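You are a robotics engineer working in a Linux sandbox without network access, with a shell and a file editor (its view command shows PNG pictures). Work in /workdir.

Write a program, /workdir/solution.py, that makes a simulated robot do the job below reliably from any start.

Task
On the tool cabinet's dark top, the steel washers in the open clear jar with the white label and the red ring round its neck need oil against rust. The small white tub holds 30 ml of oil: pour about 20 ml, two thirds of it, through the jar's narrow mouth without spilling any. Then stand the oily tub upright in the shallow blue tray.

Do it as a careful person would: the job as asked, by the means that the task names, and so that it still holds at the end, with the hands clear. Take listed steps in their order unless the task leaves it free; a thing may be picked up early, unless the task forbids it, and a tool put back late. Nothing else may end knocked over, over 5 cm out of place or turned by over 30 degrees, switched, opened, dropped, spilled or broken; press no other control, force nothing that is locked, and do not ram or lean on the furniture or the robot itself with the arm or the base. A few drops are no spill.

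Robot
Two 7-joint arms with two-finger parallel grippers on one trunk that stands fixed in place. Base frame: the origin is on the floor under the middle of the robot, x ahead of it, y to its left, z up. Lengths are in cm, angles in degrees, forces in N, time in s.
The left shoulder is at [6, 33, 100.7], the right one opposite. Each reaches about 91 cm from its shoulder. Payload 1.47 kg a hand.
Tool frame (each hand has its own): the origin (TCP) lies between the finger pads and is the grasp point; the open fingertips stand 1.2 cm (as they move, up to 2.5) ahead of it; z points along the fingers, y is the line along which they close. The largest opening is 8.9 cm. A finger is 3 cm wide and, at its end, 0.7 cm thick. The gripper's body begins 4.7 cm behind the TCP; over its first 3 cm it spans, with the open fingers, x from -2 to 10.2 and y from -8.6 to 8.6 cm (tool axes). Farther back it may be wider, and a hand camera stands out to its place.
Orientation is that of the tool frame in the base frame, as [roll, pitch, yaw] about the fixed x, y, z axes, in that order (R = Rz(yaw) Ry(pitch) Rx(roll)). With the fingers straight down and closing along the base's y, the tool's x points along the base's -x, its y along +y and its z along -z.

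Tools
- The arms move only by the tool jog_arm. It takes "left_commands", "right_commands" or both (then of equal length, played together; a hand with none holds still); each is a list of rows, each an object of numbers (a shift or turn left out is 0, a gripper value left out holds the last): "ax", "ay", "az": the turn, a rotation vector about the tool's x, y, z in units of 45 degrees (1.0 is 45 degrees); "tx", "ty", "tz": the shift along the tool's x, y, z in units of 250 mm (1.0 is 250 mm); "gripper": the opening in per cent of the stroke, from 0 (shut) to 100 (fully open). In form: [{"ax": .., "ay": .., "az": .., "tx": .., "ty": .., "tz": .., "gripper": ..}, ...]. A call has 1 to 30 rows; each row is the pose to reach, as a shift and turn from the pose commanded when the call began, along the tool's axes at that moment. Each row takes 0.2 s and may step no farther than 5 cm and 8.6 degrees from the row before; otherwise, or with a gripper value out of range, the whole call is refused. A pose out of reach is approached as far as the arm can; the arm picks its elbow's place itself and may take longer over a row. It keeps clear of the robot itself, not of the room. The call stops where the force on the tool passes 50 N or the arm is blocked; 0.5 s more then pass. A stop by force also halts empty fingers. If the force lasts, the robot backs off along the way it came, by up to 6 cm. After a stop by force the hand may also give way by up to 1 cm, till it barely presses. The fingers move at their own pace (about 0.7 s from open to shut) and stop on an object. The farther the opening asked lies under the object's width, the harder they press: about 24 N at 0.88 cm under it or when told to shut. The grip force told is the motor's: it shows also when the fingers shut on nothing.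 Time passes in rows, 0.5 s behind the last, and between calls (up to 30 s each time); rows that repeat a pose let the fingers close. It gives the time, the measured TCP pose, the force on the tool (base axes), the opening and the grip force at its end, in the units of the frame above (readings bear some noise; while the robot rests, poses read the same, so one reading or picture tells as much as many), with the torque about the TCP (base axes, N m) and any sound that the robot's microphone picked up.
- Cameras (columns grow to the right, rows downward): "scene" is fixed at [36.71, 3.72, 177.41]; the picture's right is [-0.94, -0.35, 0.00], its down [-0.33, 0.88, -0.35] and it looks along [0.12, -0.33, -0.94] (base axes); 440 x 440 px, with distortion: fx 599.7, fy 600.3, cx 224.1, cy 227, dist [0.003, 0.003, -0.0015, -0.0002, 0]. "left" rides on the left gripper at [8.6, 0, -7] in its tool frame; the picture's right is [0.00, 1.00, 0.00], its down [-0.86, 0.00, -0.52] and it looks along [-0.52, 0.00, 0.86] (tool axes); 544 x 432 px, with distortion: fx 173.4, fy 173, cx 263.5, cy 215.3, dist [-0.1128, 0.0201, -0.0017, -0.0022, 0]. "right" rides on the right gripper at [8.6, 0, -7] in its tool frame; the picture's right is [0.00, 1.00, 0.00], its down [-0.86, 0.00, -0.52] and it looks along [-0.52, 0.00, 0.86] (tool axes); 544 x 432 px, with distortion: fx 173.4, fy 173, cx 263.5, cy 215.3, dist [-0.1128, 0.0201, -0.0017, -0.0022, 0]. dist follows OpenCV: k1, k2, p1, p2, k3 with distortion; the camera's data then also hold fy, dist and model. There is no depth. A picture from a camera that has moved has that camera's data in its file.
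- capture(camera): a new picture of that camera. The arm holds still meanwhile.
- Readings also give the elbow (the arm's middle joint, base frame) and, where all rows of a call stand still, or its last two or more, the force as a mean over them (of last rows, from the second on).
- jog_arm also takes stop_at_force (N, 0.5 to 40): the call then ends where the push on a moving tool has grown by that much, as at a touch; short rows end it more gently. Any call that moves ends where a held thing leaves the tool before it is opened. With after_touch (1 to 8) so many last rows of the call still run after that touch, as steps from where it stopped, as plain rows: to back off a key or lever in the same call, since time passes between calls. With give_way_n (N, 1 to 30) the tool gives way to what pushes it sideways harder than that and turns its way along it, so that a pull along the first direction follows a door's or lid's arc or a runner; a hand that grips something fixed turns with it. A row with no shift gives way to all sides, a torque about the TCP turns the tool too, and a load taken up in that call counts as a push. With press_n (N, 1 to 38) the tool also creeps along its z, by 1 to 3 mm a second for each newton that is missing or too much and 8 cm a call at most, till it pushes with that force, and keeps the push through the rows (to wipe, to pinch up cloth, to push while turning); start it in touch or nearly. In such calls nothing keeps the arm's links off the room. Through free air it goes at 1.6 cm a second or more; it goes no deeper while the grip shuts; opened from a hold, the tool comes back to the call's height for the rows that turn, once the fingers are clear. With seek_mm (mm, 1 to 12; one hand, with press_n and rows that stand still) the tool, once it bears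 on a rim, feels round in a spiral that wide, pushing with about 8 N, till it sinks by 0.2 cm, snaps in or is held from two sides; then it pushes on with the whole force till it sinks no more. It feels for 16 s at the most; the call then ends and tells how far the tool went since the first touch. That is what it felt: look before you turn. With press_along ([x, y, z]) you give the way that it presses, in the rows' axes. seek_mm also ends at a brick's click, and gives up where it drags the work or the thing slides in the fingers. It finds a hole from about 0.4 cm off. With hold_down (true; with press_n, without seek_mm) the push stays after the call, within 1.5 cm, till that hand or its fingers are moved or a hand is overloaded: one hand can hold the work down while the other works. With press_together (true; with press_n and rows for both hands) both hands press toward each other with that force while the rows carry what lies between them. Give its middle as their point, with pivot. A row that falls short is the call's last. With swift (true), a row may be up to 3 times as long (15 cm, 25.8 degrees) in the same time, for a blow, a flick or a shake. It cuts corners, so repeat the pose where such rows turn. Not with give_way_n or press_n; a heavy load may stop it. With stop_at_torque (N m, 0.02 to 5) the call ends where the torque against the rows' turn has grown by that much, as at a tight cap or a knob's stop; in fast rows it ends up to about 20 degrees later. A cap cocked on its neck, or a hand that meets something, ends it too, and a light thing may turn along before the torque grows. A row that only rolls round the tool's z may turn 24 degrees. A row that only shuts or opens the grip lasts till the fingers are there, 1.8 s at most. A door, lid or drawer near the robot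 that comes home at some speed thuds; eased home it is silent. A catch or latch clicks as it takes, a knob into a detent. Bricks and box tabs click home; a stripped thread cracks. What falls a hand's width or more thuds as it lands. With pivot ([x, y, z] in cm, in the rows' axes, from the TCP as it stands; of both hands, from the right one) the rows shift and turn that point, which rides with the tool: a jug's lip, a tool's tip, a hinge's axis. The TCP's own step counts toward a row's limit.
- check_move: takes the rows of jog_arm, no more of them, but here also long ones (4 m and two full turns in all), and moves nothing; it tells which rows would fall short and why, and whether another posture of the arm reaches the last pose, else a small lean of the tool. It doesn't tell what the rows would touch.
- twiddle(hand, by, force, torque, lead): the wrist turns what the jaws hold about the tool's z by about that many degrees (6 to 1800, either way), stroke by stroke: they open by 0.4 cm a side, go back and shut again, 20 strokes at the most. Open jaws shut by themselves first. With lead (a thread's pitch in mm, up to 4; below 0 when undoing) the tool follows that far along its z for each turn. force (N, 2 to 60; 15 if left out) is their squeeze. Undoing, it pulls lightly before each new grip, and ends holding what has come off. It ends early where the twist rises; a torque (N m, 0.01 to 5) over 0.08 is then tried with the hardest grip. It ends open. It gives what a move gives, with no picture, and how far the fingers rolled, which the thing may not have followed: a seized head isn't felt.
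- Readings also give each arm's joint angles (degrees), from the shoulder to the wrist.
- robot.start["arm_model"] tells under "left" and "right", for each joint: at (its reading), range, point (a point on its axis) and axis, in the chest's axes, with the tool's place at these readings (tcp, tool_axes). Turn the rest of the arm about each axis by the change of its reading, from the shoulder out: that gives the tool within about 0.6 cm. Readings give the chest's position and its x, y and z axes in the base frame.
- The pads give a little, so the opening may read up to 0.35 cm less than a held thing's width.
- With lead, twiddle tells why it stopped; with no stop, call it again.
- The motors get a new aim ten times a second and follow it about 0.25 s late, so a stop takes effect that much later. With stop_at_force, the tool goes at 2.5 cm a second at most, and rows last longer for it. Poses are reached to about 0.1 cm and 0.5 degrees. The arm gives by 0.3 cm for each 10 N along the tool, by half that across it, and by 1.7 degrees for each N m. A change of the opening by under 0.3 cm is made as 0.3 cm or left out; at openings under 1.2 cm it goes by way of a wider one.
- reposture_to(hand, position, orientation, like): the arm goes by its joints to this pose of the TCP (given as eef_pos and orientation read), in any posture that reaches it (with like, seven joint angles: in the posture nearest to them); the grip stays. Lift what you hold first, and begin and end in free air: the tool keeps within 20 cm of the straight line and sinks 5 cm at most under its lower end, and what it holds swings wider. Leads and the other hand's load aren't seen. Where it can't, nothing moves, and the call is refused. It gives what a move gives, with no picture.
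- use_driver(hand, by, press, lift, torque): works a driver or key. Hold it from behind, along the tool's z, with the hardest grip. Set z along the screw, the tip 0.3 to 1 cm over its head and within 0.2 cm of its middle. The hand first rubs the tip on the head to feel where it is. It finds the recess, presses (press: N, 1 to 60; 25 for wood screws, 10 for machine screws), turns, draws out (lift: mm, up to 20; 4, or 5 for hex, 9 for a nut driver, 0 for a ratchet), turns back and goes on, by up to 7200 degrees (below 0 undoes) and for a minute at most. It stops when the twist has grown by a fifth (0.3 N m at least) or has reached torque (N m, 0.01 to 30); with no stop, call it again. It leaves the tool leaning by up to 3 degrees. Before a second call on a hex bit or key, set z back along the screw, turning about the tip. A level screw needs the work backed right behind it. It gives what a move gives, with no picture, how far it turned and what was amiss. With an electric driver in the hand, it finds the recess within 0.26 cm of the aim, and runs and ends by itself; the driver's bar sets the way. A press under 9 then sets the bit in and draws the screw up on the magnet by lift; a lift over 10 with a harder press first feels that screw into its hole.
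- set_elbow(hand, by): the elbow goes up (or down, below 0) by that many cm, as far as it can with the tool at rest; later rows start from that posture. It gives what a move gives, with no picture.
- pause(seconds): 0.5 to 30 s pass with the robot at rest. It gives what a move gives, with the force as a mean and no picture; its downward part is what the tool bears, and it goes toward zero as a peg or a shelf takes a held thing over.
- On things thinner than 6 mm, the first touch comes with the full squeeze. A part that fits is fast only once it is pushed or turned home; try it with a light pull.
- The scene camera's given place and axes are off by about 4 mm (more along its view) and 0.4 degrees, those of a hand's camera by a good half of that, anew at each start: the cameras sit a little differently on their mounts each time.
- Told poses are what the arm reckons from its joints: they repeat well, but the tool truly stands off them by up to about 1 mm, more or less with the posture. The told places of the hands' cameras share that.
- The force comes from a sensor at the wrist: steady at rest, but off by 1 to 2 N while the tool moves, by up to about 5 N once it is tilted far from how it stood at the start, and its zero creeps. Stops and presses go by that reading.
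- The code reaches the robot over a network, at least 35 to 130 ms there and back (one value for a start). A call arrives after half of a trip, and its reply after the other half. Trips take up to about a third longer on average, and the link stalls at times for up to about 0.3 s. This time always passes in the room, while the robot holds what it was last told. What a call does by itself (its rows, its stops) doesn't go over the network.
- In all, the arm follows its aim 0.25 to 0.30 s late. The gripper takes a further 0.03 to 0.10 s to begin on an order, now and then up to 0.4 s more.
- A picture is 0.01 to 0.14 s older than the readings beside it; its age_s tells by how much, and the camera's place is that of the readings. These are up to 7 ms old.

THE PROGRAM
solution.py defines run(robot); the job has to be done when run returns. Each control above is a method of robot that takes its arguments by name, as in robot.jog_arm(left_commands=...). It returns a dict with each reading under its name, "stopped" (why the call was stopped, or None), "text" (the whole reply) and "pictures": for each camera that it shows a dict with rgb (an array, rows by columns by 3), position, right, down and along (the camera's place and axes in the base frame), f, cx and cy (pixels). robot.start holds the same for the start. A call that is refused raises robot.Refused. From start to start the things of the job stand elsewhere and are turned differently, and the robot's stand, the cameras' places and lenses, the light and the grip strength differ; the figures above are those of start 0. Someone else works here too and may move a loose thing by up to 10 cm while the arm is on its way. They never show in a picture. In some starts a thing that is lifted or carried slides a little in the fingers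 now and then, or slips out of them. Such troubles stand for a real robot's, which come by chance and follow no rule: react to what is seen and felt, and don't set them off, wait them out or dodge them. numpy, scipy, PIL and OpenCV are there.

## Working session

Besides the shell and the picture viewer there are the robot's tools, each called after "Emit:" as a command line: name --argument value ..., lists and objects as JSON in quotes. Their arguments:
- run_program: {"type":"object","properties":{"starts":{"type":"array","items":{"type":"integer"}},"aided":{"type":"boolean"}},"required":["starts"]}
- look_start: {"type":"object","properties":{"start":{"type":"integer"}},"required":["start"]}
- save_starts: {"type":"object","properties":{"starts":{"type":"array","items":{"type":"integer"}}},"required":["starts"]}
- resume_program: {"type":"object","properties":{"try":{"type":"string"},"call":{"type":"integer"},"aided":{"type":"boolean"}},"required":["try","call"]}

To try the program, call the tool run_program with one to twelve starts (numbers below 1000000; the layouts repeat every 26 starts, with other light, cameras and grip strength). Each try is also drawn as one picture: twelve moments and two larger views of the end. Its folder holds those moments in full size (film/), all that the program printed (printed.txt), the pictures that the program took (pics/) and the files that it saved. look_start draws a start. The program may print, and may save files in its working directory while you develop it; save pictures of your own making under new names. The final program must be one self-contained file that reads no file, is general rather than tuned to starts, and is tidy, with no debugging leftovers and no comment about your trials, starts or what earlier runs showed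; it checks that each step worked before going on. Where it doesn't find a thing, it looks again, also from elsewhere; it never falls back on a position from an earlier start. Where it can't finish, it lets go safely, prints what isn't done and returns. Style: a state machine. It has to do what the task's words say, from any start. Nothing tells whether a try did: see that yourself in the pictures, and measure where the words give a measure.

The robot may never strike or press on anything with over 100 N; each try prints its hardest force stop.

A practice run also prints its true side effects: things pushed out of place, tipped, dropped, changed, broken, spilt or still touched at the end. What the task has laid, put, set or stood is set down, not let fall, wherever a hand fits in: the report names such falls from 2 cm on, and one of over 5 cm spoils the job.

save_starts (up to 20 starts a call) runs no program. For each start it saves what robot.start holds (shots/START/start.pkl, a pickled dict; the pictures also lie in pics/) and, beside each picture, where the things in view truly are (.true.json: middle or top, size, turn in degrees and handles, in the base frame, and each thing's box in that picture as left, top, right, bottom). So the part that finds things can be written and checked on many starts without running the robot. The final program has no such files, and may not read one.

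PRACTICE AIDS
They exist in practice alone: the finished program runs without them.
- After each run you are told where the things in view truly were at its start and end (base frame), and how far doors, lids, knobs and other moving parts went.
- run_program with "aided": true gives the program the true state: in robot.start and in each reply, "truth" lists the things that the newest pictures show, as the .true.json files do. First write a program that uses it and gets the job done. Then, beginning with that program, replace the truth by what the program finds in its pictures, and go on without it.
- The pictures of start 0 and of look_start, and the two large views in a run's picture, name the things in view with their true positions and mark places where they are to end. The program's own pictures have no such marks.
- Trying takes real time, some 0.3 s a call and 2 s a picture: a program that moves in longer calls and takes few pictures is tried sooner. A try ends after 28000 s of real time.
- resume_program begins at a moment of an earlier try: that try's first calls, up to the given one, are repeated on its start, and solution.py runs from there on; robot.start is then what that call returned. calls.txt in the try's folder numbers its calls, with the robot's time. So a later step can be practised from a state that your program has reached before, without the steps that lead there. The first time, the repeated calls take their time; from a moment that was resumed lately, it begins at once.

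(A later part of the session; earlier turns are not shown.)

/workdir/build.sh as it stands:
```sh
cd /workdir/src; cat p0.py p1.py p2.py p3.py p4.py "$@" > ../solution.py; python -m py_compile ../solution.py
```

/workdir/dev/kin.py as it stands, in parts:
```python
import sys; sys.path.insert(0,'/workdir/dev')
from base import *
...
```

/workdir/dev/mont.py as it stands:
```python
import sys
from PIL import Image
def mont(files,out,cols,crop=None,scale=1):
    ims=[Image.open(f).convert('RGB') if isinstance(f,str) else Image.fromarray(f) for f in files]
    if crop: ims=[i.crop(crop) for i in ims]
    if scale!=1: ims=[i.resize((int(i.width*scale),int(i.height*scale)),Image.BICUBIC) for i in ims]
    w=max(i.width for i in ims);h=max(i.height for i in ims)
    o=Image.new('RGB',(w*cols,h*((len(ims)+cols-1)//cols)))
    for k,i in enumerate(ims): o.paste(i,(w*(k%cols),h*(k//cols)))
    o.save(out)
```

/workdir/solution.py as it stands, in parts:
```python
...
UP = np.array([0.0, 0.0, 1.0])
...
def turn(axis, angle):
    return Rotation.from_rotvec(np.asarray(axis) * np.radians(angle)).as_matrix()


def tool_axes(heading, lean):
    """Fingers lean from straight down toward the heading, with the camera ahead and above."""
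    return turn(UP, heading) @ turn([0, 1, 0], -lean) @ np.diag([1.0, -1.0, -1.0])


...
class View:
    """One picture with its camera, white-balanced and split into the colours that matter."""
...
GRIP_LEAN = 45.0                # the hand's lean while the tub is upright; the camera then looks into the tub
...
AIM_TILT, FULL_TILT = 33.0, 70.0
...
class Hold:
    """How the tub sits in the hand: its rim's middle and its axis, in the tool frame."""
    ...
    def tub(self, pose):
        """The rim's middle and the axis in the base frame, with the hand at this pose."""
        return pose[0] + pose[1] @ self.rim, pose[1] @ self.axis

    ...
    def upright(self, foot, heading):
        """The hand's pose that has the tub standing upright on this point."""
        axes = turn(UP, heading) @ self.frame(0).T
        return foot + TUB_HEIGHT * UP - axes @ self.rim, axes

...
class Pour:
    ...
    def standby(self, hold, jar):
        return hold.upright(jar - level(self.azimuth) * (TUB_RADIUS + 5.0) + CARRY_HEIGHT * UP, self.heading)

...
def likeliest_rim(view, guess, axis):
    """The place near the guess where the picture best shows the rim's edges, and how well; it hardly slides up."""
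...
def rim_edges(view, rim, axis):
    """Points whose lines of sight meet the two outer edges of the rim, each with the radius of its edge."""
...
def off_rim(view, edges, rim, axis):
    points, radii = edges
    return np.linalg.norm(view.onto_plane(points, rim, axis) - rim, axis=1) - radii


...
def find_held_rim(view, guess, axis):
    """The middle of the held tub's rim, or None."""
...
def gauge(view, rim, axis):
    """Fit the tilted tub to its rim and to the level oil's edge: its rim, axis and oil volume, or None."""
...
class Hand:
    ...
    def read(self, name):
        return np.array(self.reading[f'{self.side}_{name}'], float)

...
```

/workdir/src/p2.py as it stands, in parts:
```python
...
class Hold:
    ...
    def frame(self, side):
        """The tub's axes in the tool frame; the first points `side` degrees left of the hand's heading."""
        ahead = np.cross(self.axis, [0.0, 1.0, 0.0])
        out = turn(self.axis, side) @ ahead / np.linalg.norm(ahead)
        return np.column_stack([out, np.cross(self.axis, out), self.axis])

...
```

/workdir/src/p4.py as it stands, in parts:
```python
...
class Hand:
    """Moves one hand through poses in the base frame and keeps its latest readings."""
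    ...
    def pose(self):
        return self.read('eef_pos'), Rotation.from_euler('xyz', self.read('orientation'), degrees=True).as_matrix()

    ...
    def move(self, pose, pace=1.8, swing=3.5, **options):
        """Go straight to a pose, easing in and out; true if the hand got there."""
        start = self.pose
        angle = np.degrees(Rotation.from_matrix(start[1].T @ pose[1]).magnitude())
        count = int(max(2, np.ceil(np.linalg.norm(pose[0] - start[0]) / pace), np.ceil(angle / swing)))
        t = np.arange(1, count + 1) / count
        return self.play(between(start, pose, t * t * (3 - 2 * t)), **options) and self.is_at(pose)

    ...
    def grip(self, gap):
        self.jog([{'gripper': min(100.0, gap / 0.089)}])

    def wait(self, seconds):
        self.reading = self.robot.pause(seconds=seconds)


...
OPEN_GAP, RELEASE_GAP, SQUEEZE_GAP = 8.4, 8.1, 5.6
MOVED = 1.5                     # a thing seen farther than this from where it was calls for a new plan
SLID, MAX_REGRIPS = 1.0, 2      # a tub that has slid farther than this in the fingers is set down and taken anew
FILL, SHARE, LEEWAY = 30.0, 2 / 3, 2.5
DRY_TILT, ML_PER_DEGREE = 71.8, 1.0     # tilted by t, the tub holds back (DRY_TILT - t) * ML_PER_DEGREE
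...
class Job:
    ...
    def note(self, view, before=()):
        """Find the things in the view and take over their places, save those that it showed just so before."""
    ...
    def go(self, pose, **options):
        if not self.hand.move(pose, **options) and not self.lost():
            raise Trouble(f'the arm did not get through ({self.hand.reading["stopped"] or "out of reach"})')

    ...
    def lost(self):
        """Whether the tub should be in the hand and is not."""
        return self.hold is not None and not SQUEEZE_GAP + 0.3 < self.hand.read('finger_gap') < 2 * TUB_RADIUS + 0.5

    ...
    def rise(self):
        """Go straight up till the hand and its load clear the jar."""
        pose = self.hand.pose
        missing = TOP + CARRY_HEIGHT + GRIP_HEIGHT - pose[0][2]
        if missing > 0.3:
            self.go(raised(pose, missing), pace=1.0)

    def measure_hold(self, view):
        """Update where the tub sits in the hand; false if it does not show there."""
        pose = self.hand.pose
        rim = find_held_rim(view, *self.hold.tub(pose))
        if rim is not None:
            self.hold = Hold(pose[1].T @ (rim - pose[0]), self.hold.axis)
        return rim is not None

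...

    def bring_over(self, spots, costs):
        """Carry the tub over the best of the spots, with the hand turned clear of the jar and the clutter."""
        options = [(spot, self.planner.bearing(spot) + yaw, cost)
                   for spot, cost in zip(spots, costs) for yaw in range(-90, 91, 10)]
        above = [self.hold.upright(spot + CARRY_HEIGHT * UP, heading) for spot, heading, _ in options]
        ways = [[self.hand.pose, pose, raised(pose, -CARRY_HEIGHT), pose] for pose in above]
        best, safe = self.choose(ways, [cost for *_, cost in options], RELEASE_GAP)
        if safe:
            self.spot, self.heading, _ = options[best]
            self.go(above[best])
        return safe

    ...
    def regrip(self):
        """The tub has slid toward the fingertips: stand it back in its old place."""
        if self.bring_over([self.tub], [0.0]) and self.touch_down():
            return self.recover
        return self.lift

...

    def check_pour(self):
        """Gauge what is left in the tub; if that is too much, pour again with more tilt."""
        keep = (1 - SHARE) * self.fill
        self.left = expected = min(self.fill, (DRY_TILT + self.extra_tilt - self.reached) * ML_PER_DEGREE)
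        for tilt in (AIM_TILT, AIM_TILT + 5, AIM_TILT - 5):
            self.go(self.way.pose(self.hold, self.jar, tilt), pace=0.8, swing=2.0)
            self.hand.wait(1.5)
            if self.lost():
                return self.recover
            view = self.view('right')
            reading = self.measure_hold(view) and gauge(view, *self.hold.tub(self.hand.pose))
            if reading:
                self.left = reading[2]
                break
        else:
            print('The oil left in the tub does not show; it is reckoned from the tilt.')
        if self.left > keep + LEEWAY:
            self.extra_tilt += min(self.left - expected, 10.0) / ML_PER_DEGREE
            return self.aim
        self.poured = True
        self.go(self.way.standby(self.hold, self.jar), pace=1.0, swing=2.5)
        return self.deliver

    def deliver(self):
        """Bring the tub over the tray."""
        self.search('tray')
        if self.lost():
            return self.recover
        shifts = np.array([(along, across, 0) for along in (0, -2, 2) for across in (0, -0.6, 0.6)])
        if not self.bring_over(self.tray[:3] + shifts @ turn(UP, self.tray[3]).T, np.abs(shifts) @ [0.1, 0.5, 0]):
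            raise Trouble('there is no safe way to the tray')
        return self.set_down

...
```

View /tmp/a.png

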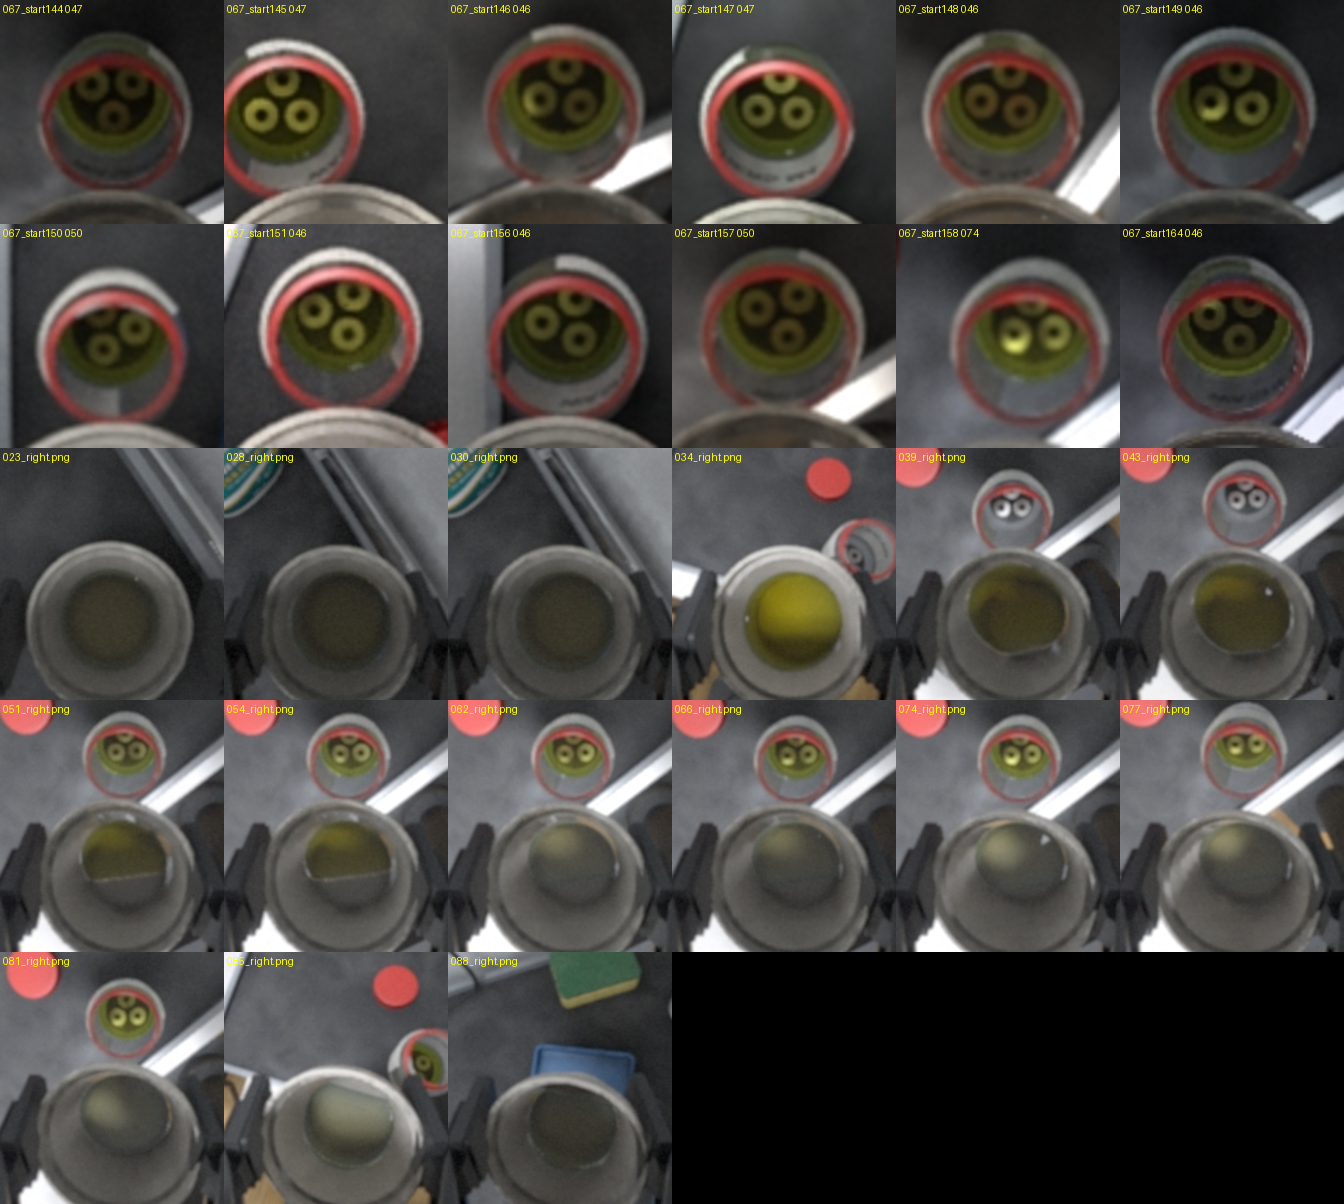

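```bash
cd /workdir; cat > /tmp/o1.py <<'EOF'
import sys, json, glob, numpy as np
from PIL import Image
exec(open('/workdir/solution.py').read())
np.set_printoptions(precision=2, suppress=True, linewidth=200)
CAMAX=None
def load(f):
    j=json.load(open(f[:-3]+'json')); j['rgb']=np.asarray(Image.open(f).convert('RGB')); return j
def tool_of(v):
    C=np.column_stack([[0,1,0],[-0.857,0,-0.515],[-0.515,0,0.857]])
    A=Rotation.from_matrix(v.axes@C.T).as_matrix()
    return v.place-A@np.array([8.6,0,-7]),A
if __name__=='__main__':
  for f in sorted(glob.glob('/workdir/runs/%s/pics/*right.png'%sys.argv[1]))[7:-1]:
    v=View(load(f)); p=tool_of(v); best=[]
    for piv in range(-30,31,5):
        R=turn([0,1,0],piv); h=Hold(R@Hold().rim,R@Hold().axis)
        g,ax=h.tub(p); rim,sc=likeliest_rim(v,g,ax); r=find_held_rim(v,g,ax)
        n=0
        if r is not None:
            e=rim_edges(v,r,ax); n=np.sum(np.abs(off_rim(v,e,r,ax))<0.07)
        gg=gauge(v,r,ax) if r is not None else None
        best.append((sc,piv,n,gg and (round(gg[2],1),round(float(np.degrees(np.arccos(gg[1][2]))))) ))
    print(f[-13:-10],'hand tilt %.0f'%np.degrees(np.arccos(Hold().tub(p)[1][2])),' '.join('%d:%.2f/%d/%s'%(b[1],b[0],b[2],b[3] or '-') for b in sorted(best,key=lambda b:-b[0])[:4]).replace('np.float64',''))
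EOF
python /tmp/o1.py 067_start158; grep -v capture runs/067_start158/calls.txt | sed -n 14,60p | awk '{printf "%s:%s%s ", $1,$2,substr($4,1,1)} END{print ""}'
```

```text
028 hand tilt 0 -15:0.70/78/((36.4), 6) -10:0.69/81/((37.6), 6) -20:0.69/67/((36.3), 6) -5:0.68/77/((36.8), 6)
030 hand tilt 0 -15:0.69/81/((39.6), 6) -10:0.69/79/((34.9), 6) -20:0.68/74/((38.8), 7) -5:0.68/77/((35.6), 6)
034 hand tilt 0 0:0.62/73/((40.4), 5) 5:0.62/79/((40.4), 5) -20:0.62/64/((40.0), 5) -15:0.62/74/((30.8), 9)
039 hand tilt 33 -10:0.57/59/((28.1), 31) 0:0.56/71/((29.2), 33) -5:0.56/58/((27.5), 31) -15:0.55/66/((27.6), 31)
043 hand tilt 35 -10:0.56/68/((31.1), 34) -5:0.56/69/((29.7), 30) 0:0.56/76/((30.7), 32) -15:0.55/55/((30.5), 32)
051 hand tilt 35 -10:0.56/73/((12.3), 31) 0:0.55/77/((12.7), 32) -5:0.55/61/((13.1), 32) 5:0.55/73/((12.6), 31)
054 hand tilt 35 -10:0.56/69/((12.3), 31) -5:0.55/72/((12.3), 31) 0:0.55/69/((12.6), 31) -15:0.55/62/((12.3), 30)
062 hand tilt 35 -10:0.54/67/((15.3), 28) -15:0.53/63/((14.8), 28) 10:0.53/64/- -5:0.53/65/((14.3), 28)
066 hand tilt 34 -10:0.54/62/- -15:0.53/62/- 10:0.53/66/- -20:0.53/68/-
074 hand tilt 35 -25:0.60/57/- -30:0.60/61/- -20:0.55/0/- 15:0.53/67/-
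077 hand tilt 40 -30:0.57/69/- -25:0.57/59/- -20:0.54/57/- 15:0.53/67/-
081 hand tilt 30 -30:0.56/54/- -25:0.56/0/- 15:0.55/66/- 10:0.55/51/-
085 hand tilt 6 -30:0.51/0/- -25:0.48/0/- -20:0.47/0/- -15:0.46/0/-
088 hand tilt 6 -25:0.47/47/((23.8), 14) -20:0.46/0/- -15:0.45/0/- -10:0.45/0/-
091 hand tilt 6 -25:0.48/0/- 20:0.46/54/- 10:0.46/47/((26.7), 12) 30:0.46/0/-
23:33.8p 27:40.6j 28:42.1p 30:49.2j 31:50.2j 32:52.3p 34:54.1j 35:56.1p 37:60.1j 38:63.7p 39:66.7j 40:67.7j 41:69.7p 43:71.0j 44:73.1p 46:77.2j 47:80.8p 48:84.5j 49:85.5j 50:87.6p 52:89.0j 53:91.1p 55:95.6j 56:99.1p 57:102.7j 58:103.7j 59:105.8p 61:107.3j 62:109.3p 64:111.5j 65:113.6p 67:119.6j 70:124.5j 71:125.5j 73:129.8j 75:131.1j 76:132.7j 77:138.4j 78:139.4j 79:142.4j 82:144.3j 
```

```bash
cd /workdir; cat > src/dev_piv.py <<'EOF'

def run(robot):
    hand = Hand(robot, 'right'); hand.wait(0.5)
    p, A = hand.pose; h = Hold(); lip = p + A @ (h.rim + 3.5 * h.frame(0)[:, 0])
    robot.capture(camera='right')
    for d in (6, 12, 18, 24):
        R = turn(A[:, 1], -d)
        hand.move((lip + R @ (p - lip), R @ A), pace=0.8, swing=2.0); hand.wait(1.5)
        robot.capture(camera='right')
EOF
sh build.sh dev_piv.py
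```

```text
(no output)
```

Emit:
resume_program --try "067_start158" --call 59

```text
start 158: the program ran to its end; ended at 121 s after 14 calls; force stops 0; side effects: washer tub tipped; washer tub is still touched; picture: runs/068_start158/film.png
truly, at the start (base frame, cm): tub middle [67.0, -36.1, 87.2], turned 8.0 degrees; washer jar middle [57.0, -2.3, 89.6], turned 83.0 degrees; parts tray middle [76.5, -15.1, 85.9], turned -23.0 degrees; washer middle [55.9, -2.7, 85.5], turned 83.0 degrees; washer middle [57.1, -1.2, 85.5], turned 83.0 degrees
truly, at the end (base frame, cm): tub middle [54.4, -0.5, 100.6], turned 7.0 degrees; washer jar middle [57.0, -2.3, 89.6], turned 83.0 degrees; parts tray middle [76.5, -15.1, 85.9], turned -23.0 degrees; jar lid middle [66.0, 2.0, 85.7], turned -90.0 degrees; supply amps knob middle [78.8, 8.9, 91.0], turned to -45.0 degrees (shut -45.0, open 45.0); top tool cabinet drawer middle [63.8, -10.0, 75.3], slid to 0.0 (shut 0.0, open 37.5); supply volts knob middle [78.8, 15.1, 91.0], turned to -45.0 degrees (shut -45.0, open 45.0); supply power switch middle [79.7, 16.8, 87.5], turned to -14.0 degrees (shut -14.0, open 14.0); bench power supply middle [86.9, 12.0, 92.3], turned -90.0 degrees; second tool cabinet drawer middle [63.8, -10.0, 64.4], slid to 0.0 (shut 0.0, open 37.5); bench power supply cord middle [94.8, -4.0, 89.4]; sponge middle [92.4, -22.0, 86.6]
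truly, parts that move: spray bottle trigger turns from 0 (shut) to 20 (open) degrees: -0 at the start, -0 to -0 on the way, -0 at the end; top tool cabinet drawer slides from 0 (shut) to 375 (open) mm: 0 at the start, 0 to 0 on the way, 0 at the end; supply amps knob turns from -45 (shut) to 45 (open) degrees: -45 at the start, -45 to -45 on the way, -45 at the end; supply volts knob turns from -45 (shut) to 45 (open) degrees: -45 at the start, -45 to -45 on the way, -45 at the end; supply power switch turns from -14 (shut) to 14 (open) degrees: -14 at the start, -14 to -14 on the way, -14 at the end; second tool cabinet drawer slides from 0 (shut) to 375 (open) mm: 0 at the start, 0 to 0 on the way, 0 at the end; third tool cabinet drawer slides from 0 (shut) to 375 (open) mm: 0 at the start, 0 to 0 on the way, 0 at the end
```

Emit:
resume_program --try "067_start158" --call 50

```text
start 158: the program ran to its end; ended at 103 s after 14 calls; force stops 0; side effects: washer tub tipped; washer tub is still touched; picture: runs/069_start158/film.png
truly, at the start (base frame, cm): tub middle [67.0, -36.1, 87.2], turned 8.0 degrees; washer jar middle [57.0, -2.3, 89.6], turned 83.0 degrees; parts tray middle [76.5, -15.1, 85.9], turned -23.0 degrees; washer middle [55.9, -2.7, 85.5], turned 83.0 degrees; washer middle [57.1, -1.2, 85.5], turned 83.0 degrees
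truly, at the end (base frame, cm): tub middle [54.2, -0.2, 100.6], turned 13.0 degrees; washer jar middle [57.0, -2.3, 89.6], turned 83.0 degrees; parts tray middle [76.5, -15.1, 85.9], turned -23.0 degrees; jar lid middle [66.0, 2.0, 85.7], turned -90.0 degrees; supply amps knob middle [78.8, 8.9, 91.0], turned to -45.0 degrees (shut -45.0, open 45.0); top tool cabinet drawer middle [63.8, -10.0, 75.3], slid to 0.0 (shut 0.0, open 37.5); supply volts knob middle [78.8, 15.1, 91.0], turned to -45.0 degrees (shut -45.0, open 45.0); supply power switch middle [79.7, 16.8, 87.5], turned to -14.0 degrees (shut -14.0, open 14.0); bench power supply middle [86.9, 12.0, 92.3], turned -90.0 degrees; second tool cabinet drawer middle [63.8, -10.0, 64.4], slid to 0.0 (shut 0.0, open 37.5); bench power supply cord middle [94.8, -4.0, 89.4]
truly, parts that move: spray bottle trigger turns from 0 (shut) to 20 (open) degrees: -0 at the start, -0 to -0 on the way, -0 at the end; top tool cabinet drawer slides from 0 (shut) to 375 (open) mm: 0 at the start, 0 to 0 on the way, 0 at the end; supply amps knob turns from -45 (shut) to 45 (open) degrees: -45 at the start, -45 to -45 on the way, -45 at the end; supply volts knob turns from -45 (shut) to 45 (open) degrees: -45 at the start, -45 to -45 on the way, -45 at the end; supply power switch turns from -14 (shut) to 14 (open) degrees: -14 at the start, -14 to -14 on the way, -14 at the end; second tool cabinet drawer slides from 0 (shut) to 375 (open) mm: 0 at the start, 0 to 0 on the way, 0 at the end; third tool cabinet drawer slides from 0 (shut) to 375 (open) mm: 0 at the start, 0 to 0 on the way, 0 at the end
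```

```bash
cd /workdir; cat > /tmp/o2.py <<'EOF'
exec(open('/tmp/o1.py').read().split("if __name__")[0].replace('/workdir/solution.py','/tmp/final_067.py'))
sys.path.insert(0,'/workdir/dev')
from mont import mont
from PIL import ImageDraw
ims=[]
for d in ('068_start158','069_start158'):
  for f in sorted(glob.glob('/workdir/runs/%s/pics/*right.png'%d))[-5:]:
    v=View(load(f)); p=tool_of(v); out=[]
    for piv in (-10,0,10,20,30):
        R=turn([0,1,0],piv); h=Hold(R@Hold().rim,R@Hold().axis)
        g,ax=h.tub(p); r=find_held_rim(v,g,ax)
        gg=gauge(v,r,ax) if r is not None else None
        out.append('%d:%s'%(piv,'norim' if r is None else '-' if gg is None else '%.1fml@%.0f'%(gg[2],np.degrees(np.arccos(gg[1][2])))))
    print(d[:3],f[-13:-10],'hand tilt %.0f'%np.degrees(np.arccos(Hold().tub(p)[1][2])),' '.join(out))
    a=np.asarray(Image.open(f).convert('RGB').crop((184,150,344,330)).resize((224,252),Image.BICUBIC),float)
    ims.append((255*(a/255)**0.7).astype('uint8'))
mont(ims,'/tmp/a.png',5)
EOF
python /tmp/o2.py
```

```text
068 077 hand tilt 35 -10:norim 0:- 10:- 20:- 30:norim
068 080 hand tilt 41 -10:16.7ml@39 0:- 10:- 20:- 30:norim
068 084 hand tilt 46 -10:10.4ml@42 0:10.1ml@42 10:- 20:- 30:norim
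068 087 hand tilt 53 -10:- 0:- 10:- 20:- 30:norim
068 091 hand tilt 59 -10:- 0:norim 10:- 20:- 30:norim
069 065 hand tilt 35 -10:15.3ml@52 0:16.4ml@29 10:- 20:- 30:norim
069 069 hand tilt 40 -10:9.9ml@34 0:9.9ml@35 10:9.8ml@34 20:- 30:norim
069 073 hand tilt 47 -10:9.0ml@46 0:8.6ml@48 10:norim 20:- 30:norim
069 076 hand tilt 53 -10:9.3ml@53 0:9.2ml@54 10:- 20:- 30:norim
069 080 hand tilt 59 -10:- 0:- 10:- 20:- 30:-
```

View /tmp/a.png

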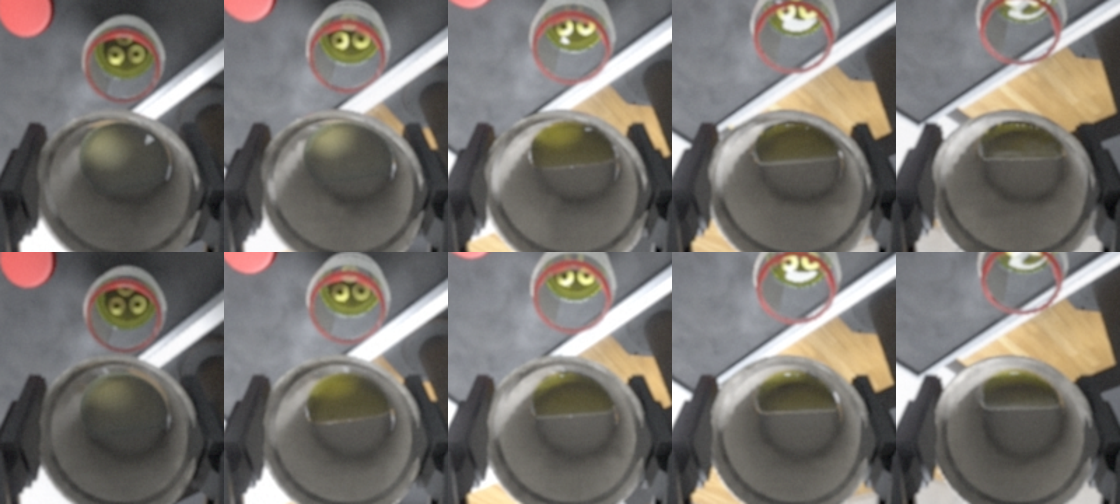

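```bash
cd /workdir; python - <<'EOF'
for f in ('src/p3.py','src/p4.py'):
    s=open(f).read()
    if 'def check_pour' not in s: continue
    i=s.index("    def check_pour(self):"); j=s.index("    def deliver(self):")
    s=s[:i]+'''    def check_pour(self):
        """Gauge what is left. A little too much calls for more tilt, a tub that has swung for a new grip."""
        expected = min(self.fill, (DRY_TILT + self.extra_tilt - self.reached) * ML_PER_DEGREE)
        gauged = self.measure_rest()
        self.left = expected if gauged is None else gauged
        if self.lost():
            return self.recover
        self.extra_tilt += min(self.left - expected, 10.0) / ML_PER_DEGREE
        swung = (gauged is None or self.extra_tilt > SWUNG) and self.visits[self.regrip] < MAX_REGRIPS
        if not swung and self.left > (1 - SHARE) * self.fill + LEEWAY:
            return self.aim
        self.poured = not swung
        self.go(self.way.standby(self.hold, self.jar), pace=1.0, swing=2.5)
        if self.lost():
            return self.recover
        return self.regrip if swung else self.deliver

'''+s[j:]
    a="    def bring_over(self, spots, costs):"
    s=s.replace(a,'''    def measure_rest(self):
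        """What the tub still holds, gauged over the jar at a tilt short of flowing; None if it does not show."""
        for tilt in (AIM_TILT, AIM_TILT + 5, AIM_TILT - 5):
            self.go(self.way.pose(self.hold, self.jar, tilt), pace=0.8, swing=2.0)
            self.hand.wait(1.5)
            if self.lost():
                return None
            view = self.view('right')
            reading = self.measure_hold(view) and gauge(view, *self.hold.tub(self.hand.pose))
            if reading:
                return reading[2]
        print('The oil left in the tub does not show; it is reckoned from the tilt.')
        return None

'''+a)
    a="SLID, MAX_REGRIPS = 1.0, 2      # a tub that has slid farther than this in the fingers is set down and taken anew\n"
    assert a in s
    s=s.replace(a,"SLID, SWUNG = 1.0, 6.0          # a tub that has slid or swung farther in the fingers is set down and taken anew\nMAX_REGRIPS = 3\n")
    a='"""The tub has slid toward the fingertips: stand it back in its old place."""'
    assert a in s
    s=s.replace(a,'"""The tub has shifted in the fingers: stand it back in its old place."""')
    open(f,'w').write(s)
EOF
cat > src/dev_swing.py <<'EOF'

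class Swing(Dev):
    def grasp(self):
        if self.visits[self.grasp] > 1: return super().grasp()
        import os; n = int(os.getcwd().split('start')[-1]); p = (8, 14, 20, 26)[n % 4]; self.trace.append('SWING%d' % p)
        h = Hold(axis=tool_axes(0, GRIP_LEAN - p).T @ UP)
        for height in (4.0, 0.0):
            self.hand.move(Hold().upright(self.tub + height * UP, self.heading), pace=0.7, stop_at_force=6)
            self.note(self.view('right'))
        self.hand.move(h.upright(self.tub, self.heading), pace=0.7, stop_at_force=6)
        self.hand.grip(SQUEEZE_GAP); self.hold, self.extra_tilt = Hold(), 0.0
        self.rise(); self.hand.wait(1.0)
        return self.carry
    def check_hold(self, view):
        out = super().check_hold(view)
        return None if self.left is None and not self.lost() else out
    def measure_fill(self, view):
        return True
def run(robot):
    Swing(robot).run()
EOF
sh build.sh; diff /tmp/final_067.py solution.py | grep -c .; awk 'length>120' solution.py; sh build.sh dev_tail.py dev_swing.py
```

```text
62
```

Emit:
run_program --starts '[120,133,134,127]' --aided true

```text
start 120: the program ran to its end; ended at 166 s after 92 calls; force stops 0; side effects: none; picture: runs/070_start120/film.png
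truly, at the start (base frame, cm): tub middle [50.6, -21.4, 87.2], turned -81.0 degrees; washer jar middle [50.1, 9.6, 89.6], turned -35.0 degrees; parts tray middle [64.1, -16.0, 85.9], turned -90.0 degrees; spray bottle trigger middle [68.9, -30.5, 107.5], turned to -0.0 degrees (shut 0.0, open 20.0); washer middle [49.1, 9.1, 85.5], turned -35.0 degrees; washer middle [50.2, 10.7, 85.5], turned -35.0 degrees
truly, at the end (base frame, cm): tub middle [64.3, -15.8, 87.6], turned -26.0 degrees; washer jar middle [50.1, 9.6, 89.6], turned -35.0 degrees; parts tray middle [64.1, -16.0, 85.9], turned -90.0 degrees; spray bottle trigger middle [68.9, -30.5, 107.5], turned to -0.0 degrees (shut 0.0, open 20.0); spray bottle middle [70.1, -34.0, 98.5], turned -70.0 degrees; sponge middle [77.1, -22.0, 86.6]; jar lid middle [61.0, 2.0, 85.7], turned -90.0 degrees; bench power supply plug middle [92.5, -7.0, 103.0], turned -90.0 degrees; supply amps knob middle [73.8, 8.9, 91.0], turned to -45.0 degrees (shut -45.0, open 45.0); top tool cabinet drawer middle [58.8, -10.0, 75.3], slid to 0.0 (shut 0.0, open 37.5); bench power supply cord middle [89.8, -4.0, 89.4]; supply volts knob middle [73.8, 15.1, 91.0], turned to -45.0 degrees (shut -45.0, open 45.0); bench power supply middle [81.9, 12.0, 92.3], turned -90.0 degrees; supply power switch middle [74.7, 16.8, 87.5], turned to -14.0 degrees (shut -14.0, open 14.0); second tool cabinet drawer middle [58.8, -10.0, 64.4], slid to 0.0 (shut 0.0, open 37.5)
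truly, parts that move: spray bottle trigger turns from 0 (shut) to 20 (open) degrees: -0 at the start, -0 to -0 on the way, -0 at the end; top tool cabinet drawer slides from 0 (shut) to 375 (open) mm: 0 at the start, 0 to 0 on the way, 0 at the end; supply amps knob turns from -45 (shut) to 45 (open) degrees: -45 at the start, -45 to -45 on the way, -45 at the end; supply volts knob turns from -45 (shut) to 45 (open) degrees: -45 at the start, -45 to -45 on the way, -45 at the end; supply power switch turns from -14 (shut) to 14 (open) degrees: -14 at the start, -14 to -14 on the way, -14 at the end; second tool cabinet drawer slides from 0 (shut) to 375 (open) mm: 0 at the start, 0 to 0 on the way, 0 at the end; third tool cabinet drawer slides from 0 (shut) to 375 (open) mm: 0 at the start, 0 to 0 on the way, 0 at the end; alcohol pot lid turns from 0 (shut) to 120 (open) degrees: -0 at the start, -0 to -0 on the way, -0 at the end
Done: about 20 ml of 30 ml are poured into the jar.
Done: the tub stands in the tray.
survey reach SWING8 grasp search carry aim measure_rest [61.5 deg: 30.0>20.5] recover reach grasp lift search carry aim measure_rest [61.6 deg: 30.0>10.4] search set_down verify

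start 133: the program ran to its end; ended at 154 s after 89 calls; force stops 0; side effects: none; picture: runs/070_start133/film.png
truly, at the start (base frame, cm): tub middle [61.6, -25.4, 87.2], turned -6.0 degrees; washer jar middle [57.8, -13.2, 89.6], turned 172.0 degrees; parts tray middle [76.4, -16.6, 85.9], turned -178.0 degrees
truly, at the end (base frame, cm): tub middle [76.3, -16.4, 87.6], turned -30.0 degrees; washer jar middle [57.8, -13.2, 89.6], turned 172.0 degrees; parts tray middle [76.4, -16.6, 85.9], turned -178.0 degrees; spray bottle trigger middle [80.8, -26.9, 107.5], turned to -0.0 degrees (shut 0.0, open 20.0); spray bottle middle [82.0, -30.4, 98.5], turned -70.0 degrees; bench power supply plug middle [97.5, -7.0, 103.0], turned -90.0 degrees; sponge middle [89.0, -18.4, 86.6]; bench power supply cord middle [94.8, -4.0, 89.4]; jar lid middle [66.0, 2.0, 85.7], turned -90.0 degrees; supply amps knob middle [78.8, 8.9, 91.0], turned to -45.0 degrees (shut -45.0, open 45.0); bench power supply middle [86.9, 12.0, 92.3], turned -90.0 degrees; top tool cabinet drawer middle [63.8, -10.0, 75.3], slid to 0.0 (shut 0.0, open 37.5); supply volts knob middle [78.8, 15.1, 91.0], turned to -45.0 degrees (shut -45.0, open 45.0); supply power switch middle [79.7, 16.8, 87.5], turned to -14.0 degrees (shut -14.0, open 14.0); second tool cabinet drawer middle [63.8, -10.0, 64.4], slid to 0.0 (shut 0.0, open 37.5)
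truly, parts that move: top tool cabinet drawer slides from 0 (shut) to 375 (open) mm: 0 at the start, 0 to 0 on the way, 0 at the end; supply amps knob turns from -45 (shut) to 45 (open) degrees: -45 at the start, -45 to -45 on the way, -45 at the end; spray bottle trigger turns from 0 (shut) to 20 (open) degrees: -0 at the start, -0 to -0 on the way, -0 at the end; supply volts knob turns from -45 (shut) to 45 (open) degrees: -45 at the start, -45 to -45 on the way, -45 at the end; supply power switch turns from -14 (shut) to 14 (open) degrees: -14 at the start, -14 to -14 on the way, -14 at the end; second tool cabinet drawer slides from 0 (shut) to 375 (open) mm: 0 at the start, 0 to 0 on the way, 0 at the end; third tool cabinet drawer slides from 0 (shut) to 375 (open) mm: 0 at the start, 0 to 0 on the way, 0 at the end
Done: about 20 ml of 30 ml are poured into the jar.
Done: the tub stands in the tray.
survey reach SWING14 grasp search carry aim measure_rest [61.9 deg: 30.0>24.5] recover reach grasp lift search carry aim measure_rest [61.7 deg: 30.0>10.0] search set_down verify

start 134: the program ran to its end; ended at 159 s after 89 calls; force stops 0; side effects: none; picture: runs/070_start134/film.png
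truly, at the start (base frame, cm): tub middle [67.5, -35.5, 87.2], turned 93.0 degrees; washer jar middle [61.0, -7.5, 89.6], turned 101.0 degrees; parts tray middle [74.2, -14.5, 85.9], turned -5.0 degrees; spray bottle trigger middle [79.6, -30.5, 107.5], turned to -0.0 degrees (shut 0.0, open 20.0)
truly, at the end (base frame, cm): tub middle [74.2, -14.5, 87.6], turned 158.0 degrees; washer jar middle [61.0, -7.5, 89.6], turned 101.0 degrees; parts tray middle [74.2, -14.5, 85.9], turned -5.0 degrees; spray bottle trigger middle [79.6, -30.5, 107.5], turned to -0.0 degrees (shut 0.0, open 20.0); spray bottle middle [80.8, -34.0, 98.5], turned -70.0 degrees; sponge middle [87.8, -22.0, 86.6]; jar lid middle [71.0, 2.0, 85.7], turned -90.0 degrees; bench power supply plug middle [102.5, -7.0, 103.0], turned -90.0 degrees; supply amps knob middle [83.8, 8.9, 91.0], turned to -45.0 degrees (shut -45.0, open 45.0); top tool cabinet drawer middle [68.8, -10.0, 75.3], slid to 0.0 (shut 0.0, open 37.5); bench power supply cord middle [99.8, -4.0, 89.4]; supply volts knob middle [83.8, 15.1, 91.0], turned to -45.0 degrees (shut -45.0, open 45.0); bench power supply middle [91.9, 12.0, 92.3], turned -90.0 degrees; supply power switch middle [84.7, 16.8, 87.5], turned to -14.0 degrees (shut -14.0, open 14.0); second tool cabinet drawer middle [68.8, -10.0, 64.4], slid to 0.0 (shut 0.0, open 37.5)
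truly, parts that move: spray bottle trigger turns from 0 (shut) to 20 (open) degrees: -0 at the start, -0 to -0 on the way, -0 at the end; top tool cabinet drawer slides from 0 (shut) to 375 (open) mm: 0 at the start, 0 to 0 on the way, 0 at the end; supply amps knob turns from -45 (shut) to 45 (open) degrees: -45 at the start, -45 to -45 on the way, -45 at the end; supply volts knob turns from -45 (shut) to 45 (open) degrees: -45 at the start, -45 to -45 on the way, -45 at the end; second tool cabinet drawer slides from 0 (shut) to 375 (open) mm: 0 at the start, 0 to 0 on the way, 0 at the end; third tool cabinet drawer slides from 0 (shut) to 375 (open) mm: 0 at the start, 0 to 0 on the way, 0 at the end; supply power switch turns from -14 (shut) to 14 (open) degrees: -14 at the start, -14 to -14 on the way, -14 at the end
Done: about 19 ml of 30 ml are poured into the jar.
Done: the tub stands in the tray.
survey reach SWING20 grasp search carry aim measure_rest [62.0 deg: 30.0>31.1] recover reach grasp lift search carry aim measure_rest [62.1 deg: 30.0>10.5] search set_down verify

start 127: the program ran to its end; ended at 199 s after 116 calls; force stops 0; side effects: washer jar tipped; spilled 22 ml or g; spilled 22 ml, and the words allow no drop; washer jar was pushed out of place; something was spilt; picture: runs/070_start127/film.png
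truly, at the start (base frame, cm): tub middle [59.5, -33.4, 87.2], turned 128.0 degrees; washer jar middle [61.2, -20.8, 89.6], turned 81.0 degrees; parts tray middle [73.2, -13.7, 85.9], turned 84.0 degrees; spray bottle trigger middle [77.0, -30.5, 107.5], turned to -0.0 degrees (shut 0.0, open 20.0); washer middle [60.1, -21.2, 85.5], turned 81.0 degrees; washer middle [62.1, -21.5, 85.5], turned 81.0 degrees; jar lid middle [66.0, 2.0, 85.7], turned -90.0 degrees
truly, at the end (base frame, cm): tub middle [55.2, -16.9, 87.2], turned -107.0 degrees; washer jar middle [63.4, -13.3, 87.9], turned -28.0 degrees; parts tray middle [73.2, -13.7, 85.9], turned 84.0 degrees; washer middle [62.5, -15.9, 85.6], turned -98.0 degrees; jar lid middle [66.0, 2.0, 85.7], turned -90.0 degrees; spray bottle trigger middle [77.0, -30.5, 107.5], turned to -0.0 degrees (shut 0.0, open 20.0); top tool cabinet drawer middle [63.8, -10.0, 75.3], slid to 0.0 (shut 0.0, open 37.5); spray bottle middle [78.2, -34.0, 98.5], turned -70.0 degrees; sponge middle [85.2, -22.0, 86.6]; supply amps knob middle [78.8, 8.9, 91.0], turned to -45.0 degrees (shut -45.0, open 45.0); second tool cabinet drawer middle [63.8, -10.0, 64.4], slid to 0.0 (shut 0.0, open 37.5); supply volts knob middle [78.8, 15.1, 91.0], turned to -45.0 degrees (shut -45.0, open 45.0); bench power supply plug middle [97.5, -7.0, 103.0], turned -90.0 degrees; bench power supply cord middle [94.8, -4.0, 89.4]; supply power switch middle [79.7, 16.8, 87.5], turned to -14.0 degrees (shut -14.0, open 14.0); bench power supply middle [86.9, 12.0, 92.3], turned -90.0 degrees
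truly, parts that move: spray bottle trigger turns from 0 (shut) to 20 (open) degrees: -0 at the start, -0 to -0 on the way, -0 at the end; top tool cabinet drawer slides from 0 (shut) to 375 (open) mm: 0 at the start, 0 to 0 on the way, 0 at the end; supply amps knob turns from -45 (shut) to 45 (open) degrees: -45 at the start, -45 to -45 on the way, -45 at the end; supply volts knob turns from -45 (shut) to 45 (open) degrees: -45 at the start, -45 to -45 on the way, -45 at the end; supply power switch turns from -14 (shut) to 14 (open) degrees: -14 at the start, -14 to -14 on the way, -14 at the end; second tool cabinet drawer slides from 0 (shut) to 375 (open) mm: 0 at the start, 0 to 0 on the way, 0 at the end; third tool cabinet drawer slides from 0 (shut) to 375 (open) mm: 0 at the start, 0 to 0 on the way, 0 at the end
The oil left in the tub does not show; it is reckoned from the tilt.
The fingers are empty. If the tub fell, oil may be spilt.
Giving up: cannot find the jar.
Done: about 20 ml of 30 ml are poured into the jar.
Not done: the tub is not standing in the tray.
survey reach SWING26 grasp search carry aim measure_rest [61.6 deg: 30.0>10.2] recover reach grasp lift search carry lift recover reach grasp lift search
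```

```bash
cd /workdir; ls; ls src; wc -l src/*; ls runs | tail -20; ls runs/070_start127; cat runs/070_start127/printed.txt
```

```text
__pycache__
build.sh
dev
pics
runs
shots
solution.py
src
start0
summ.py
dev_cal.py
dev_exp.py
dev_move.py
dev_piv.py
dev_res.py
dev_side.py
dev_swing.py
dev_tail.py
p0.py
p1.py
p2.py
p3.py
p4.py
table.txt
   29 src/dev_cal.py
   23 src/dev_exp.py
   37 src/dev_move.py
    9 src/dev_piv.py
   26 src/dev_res.py
   32 src/dev_side.py
   20 src/dev_swing.py
   25 src/dev_tail.py
   60 src/p0.py
  217 src/p1.py
  152 src/p2.py
  149 src/p3.py
  465 src/p4.py
    1 src/table.txt
 1245 total
066_start142
066_start143
067_start144
067_start145
067_start146
067_start147
067_start148
067_start149
067_start150
067_start151
067_start156
067_start157
067_start158
067_start164
068_start158
069_start158
070_start120
070_start127
070_start133
070_start134
calls.txt
film
film.png
log.pkl
pics
printed.txt
solution.py
The oil left in the tub does not show; it is reckoned from the tilt.
The fingers are empty. If the tub fell, oil may be spilt.
Giving up: cannot find the jar.
Done: about 20 ml of 30 ml are poured into the jar.
Not done: the tub is not standing in the tray.
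survey reach SWING26 grasp search carry aim measure_rest [61.6 deg: 30.0>10.2] recover reach grasp lift search carry lift recover reach grasp lift search
```

```bash
cd /workdir; cat build.sh; cat dev_tail.py; cat dev_swing.py
```

```text
cd /workdir/src; cat p0.py p1.py p2.py p3.py p4.py "$@" > ../solution.py; python -m py_compile ../solution.pycat: dev_tail.py: No such file or directory
cat: dev_swing.py: No such file or directory
```

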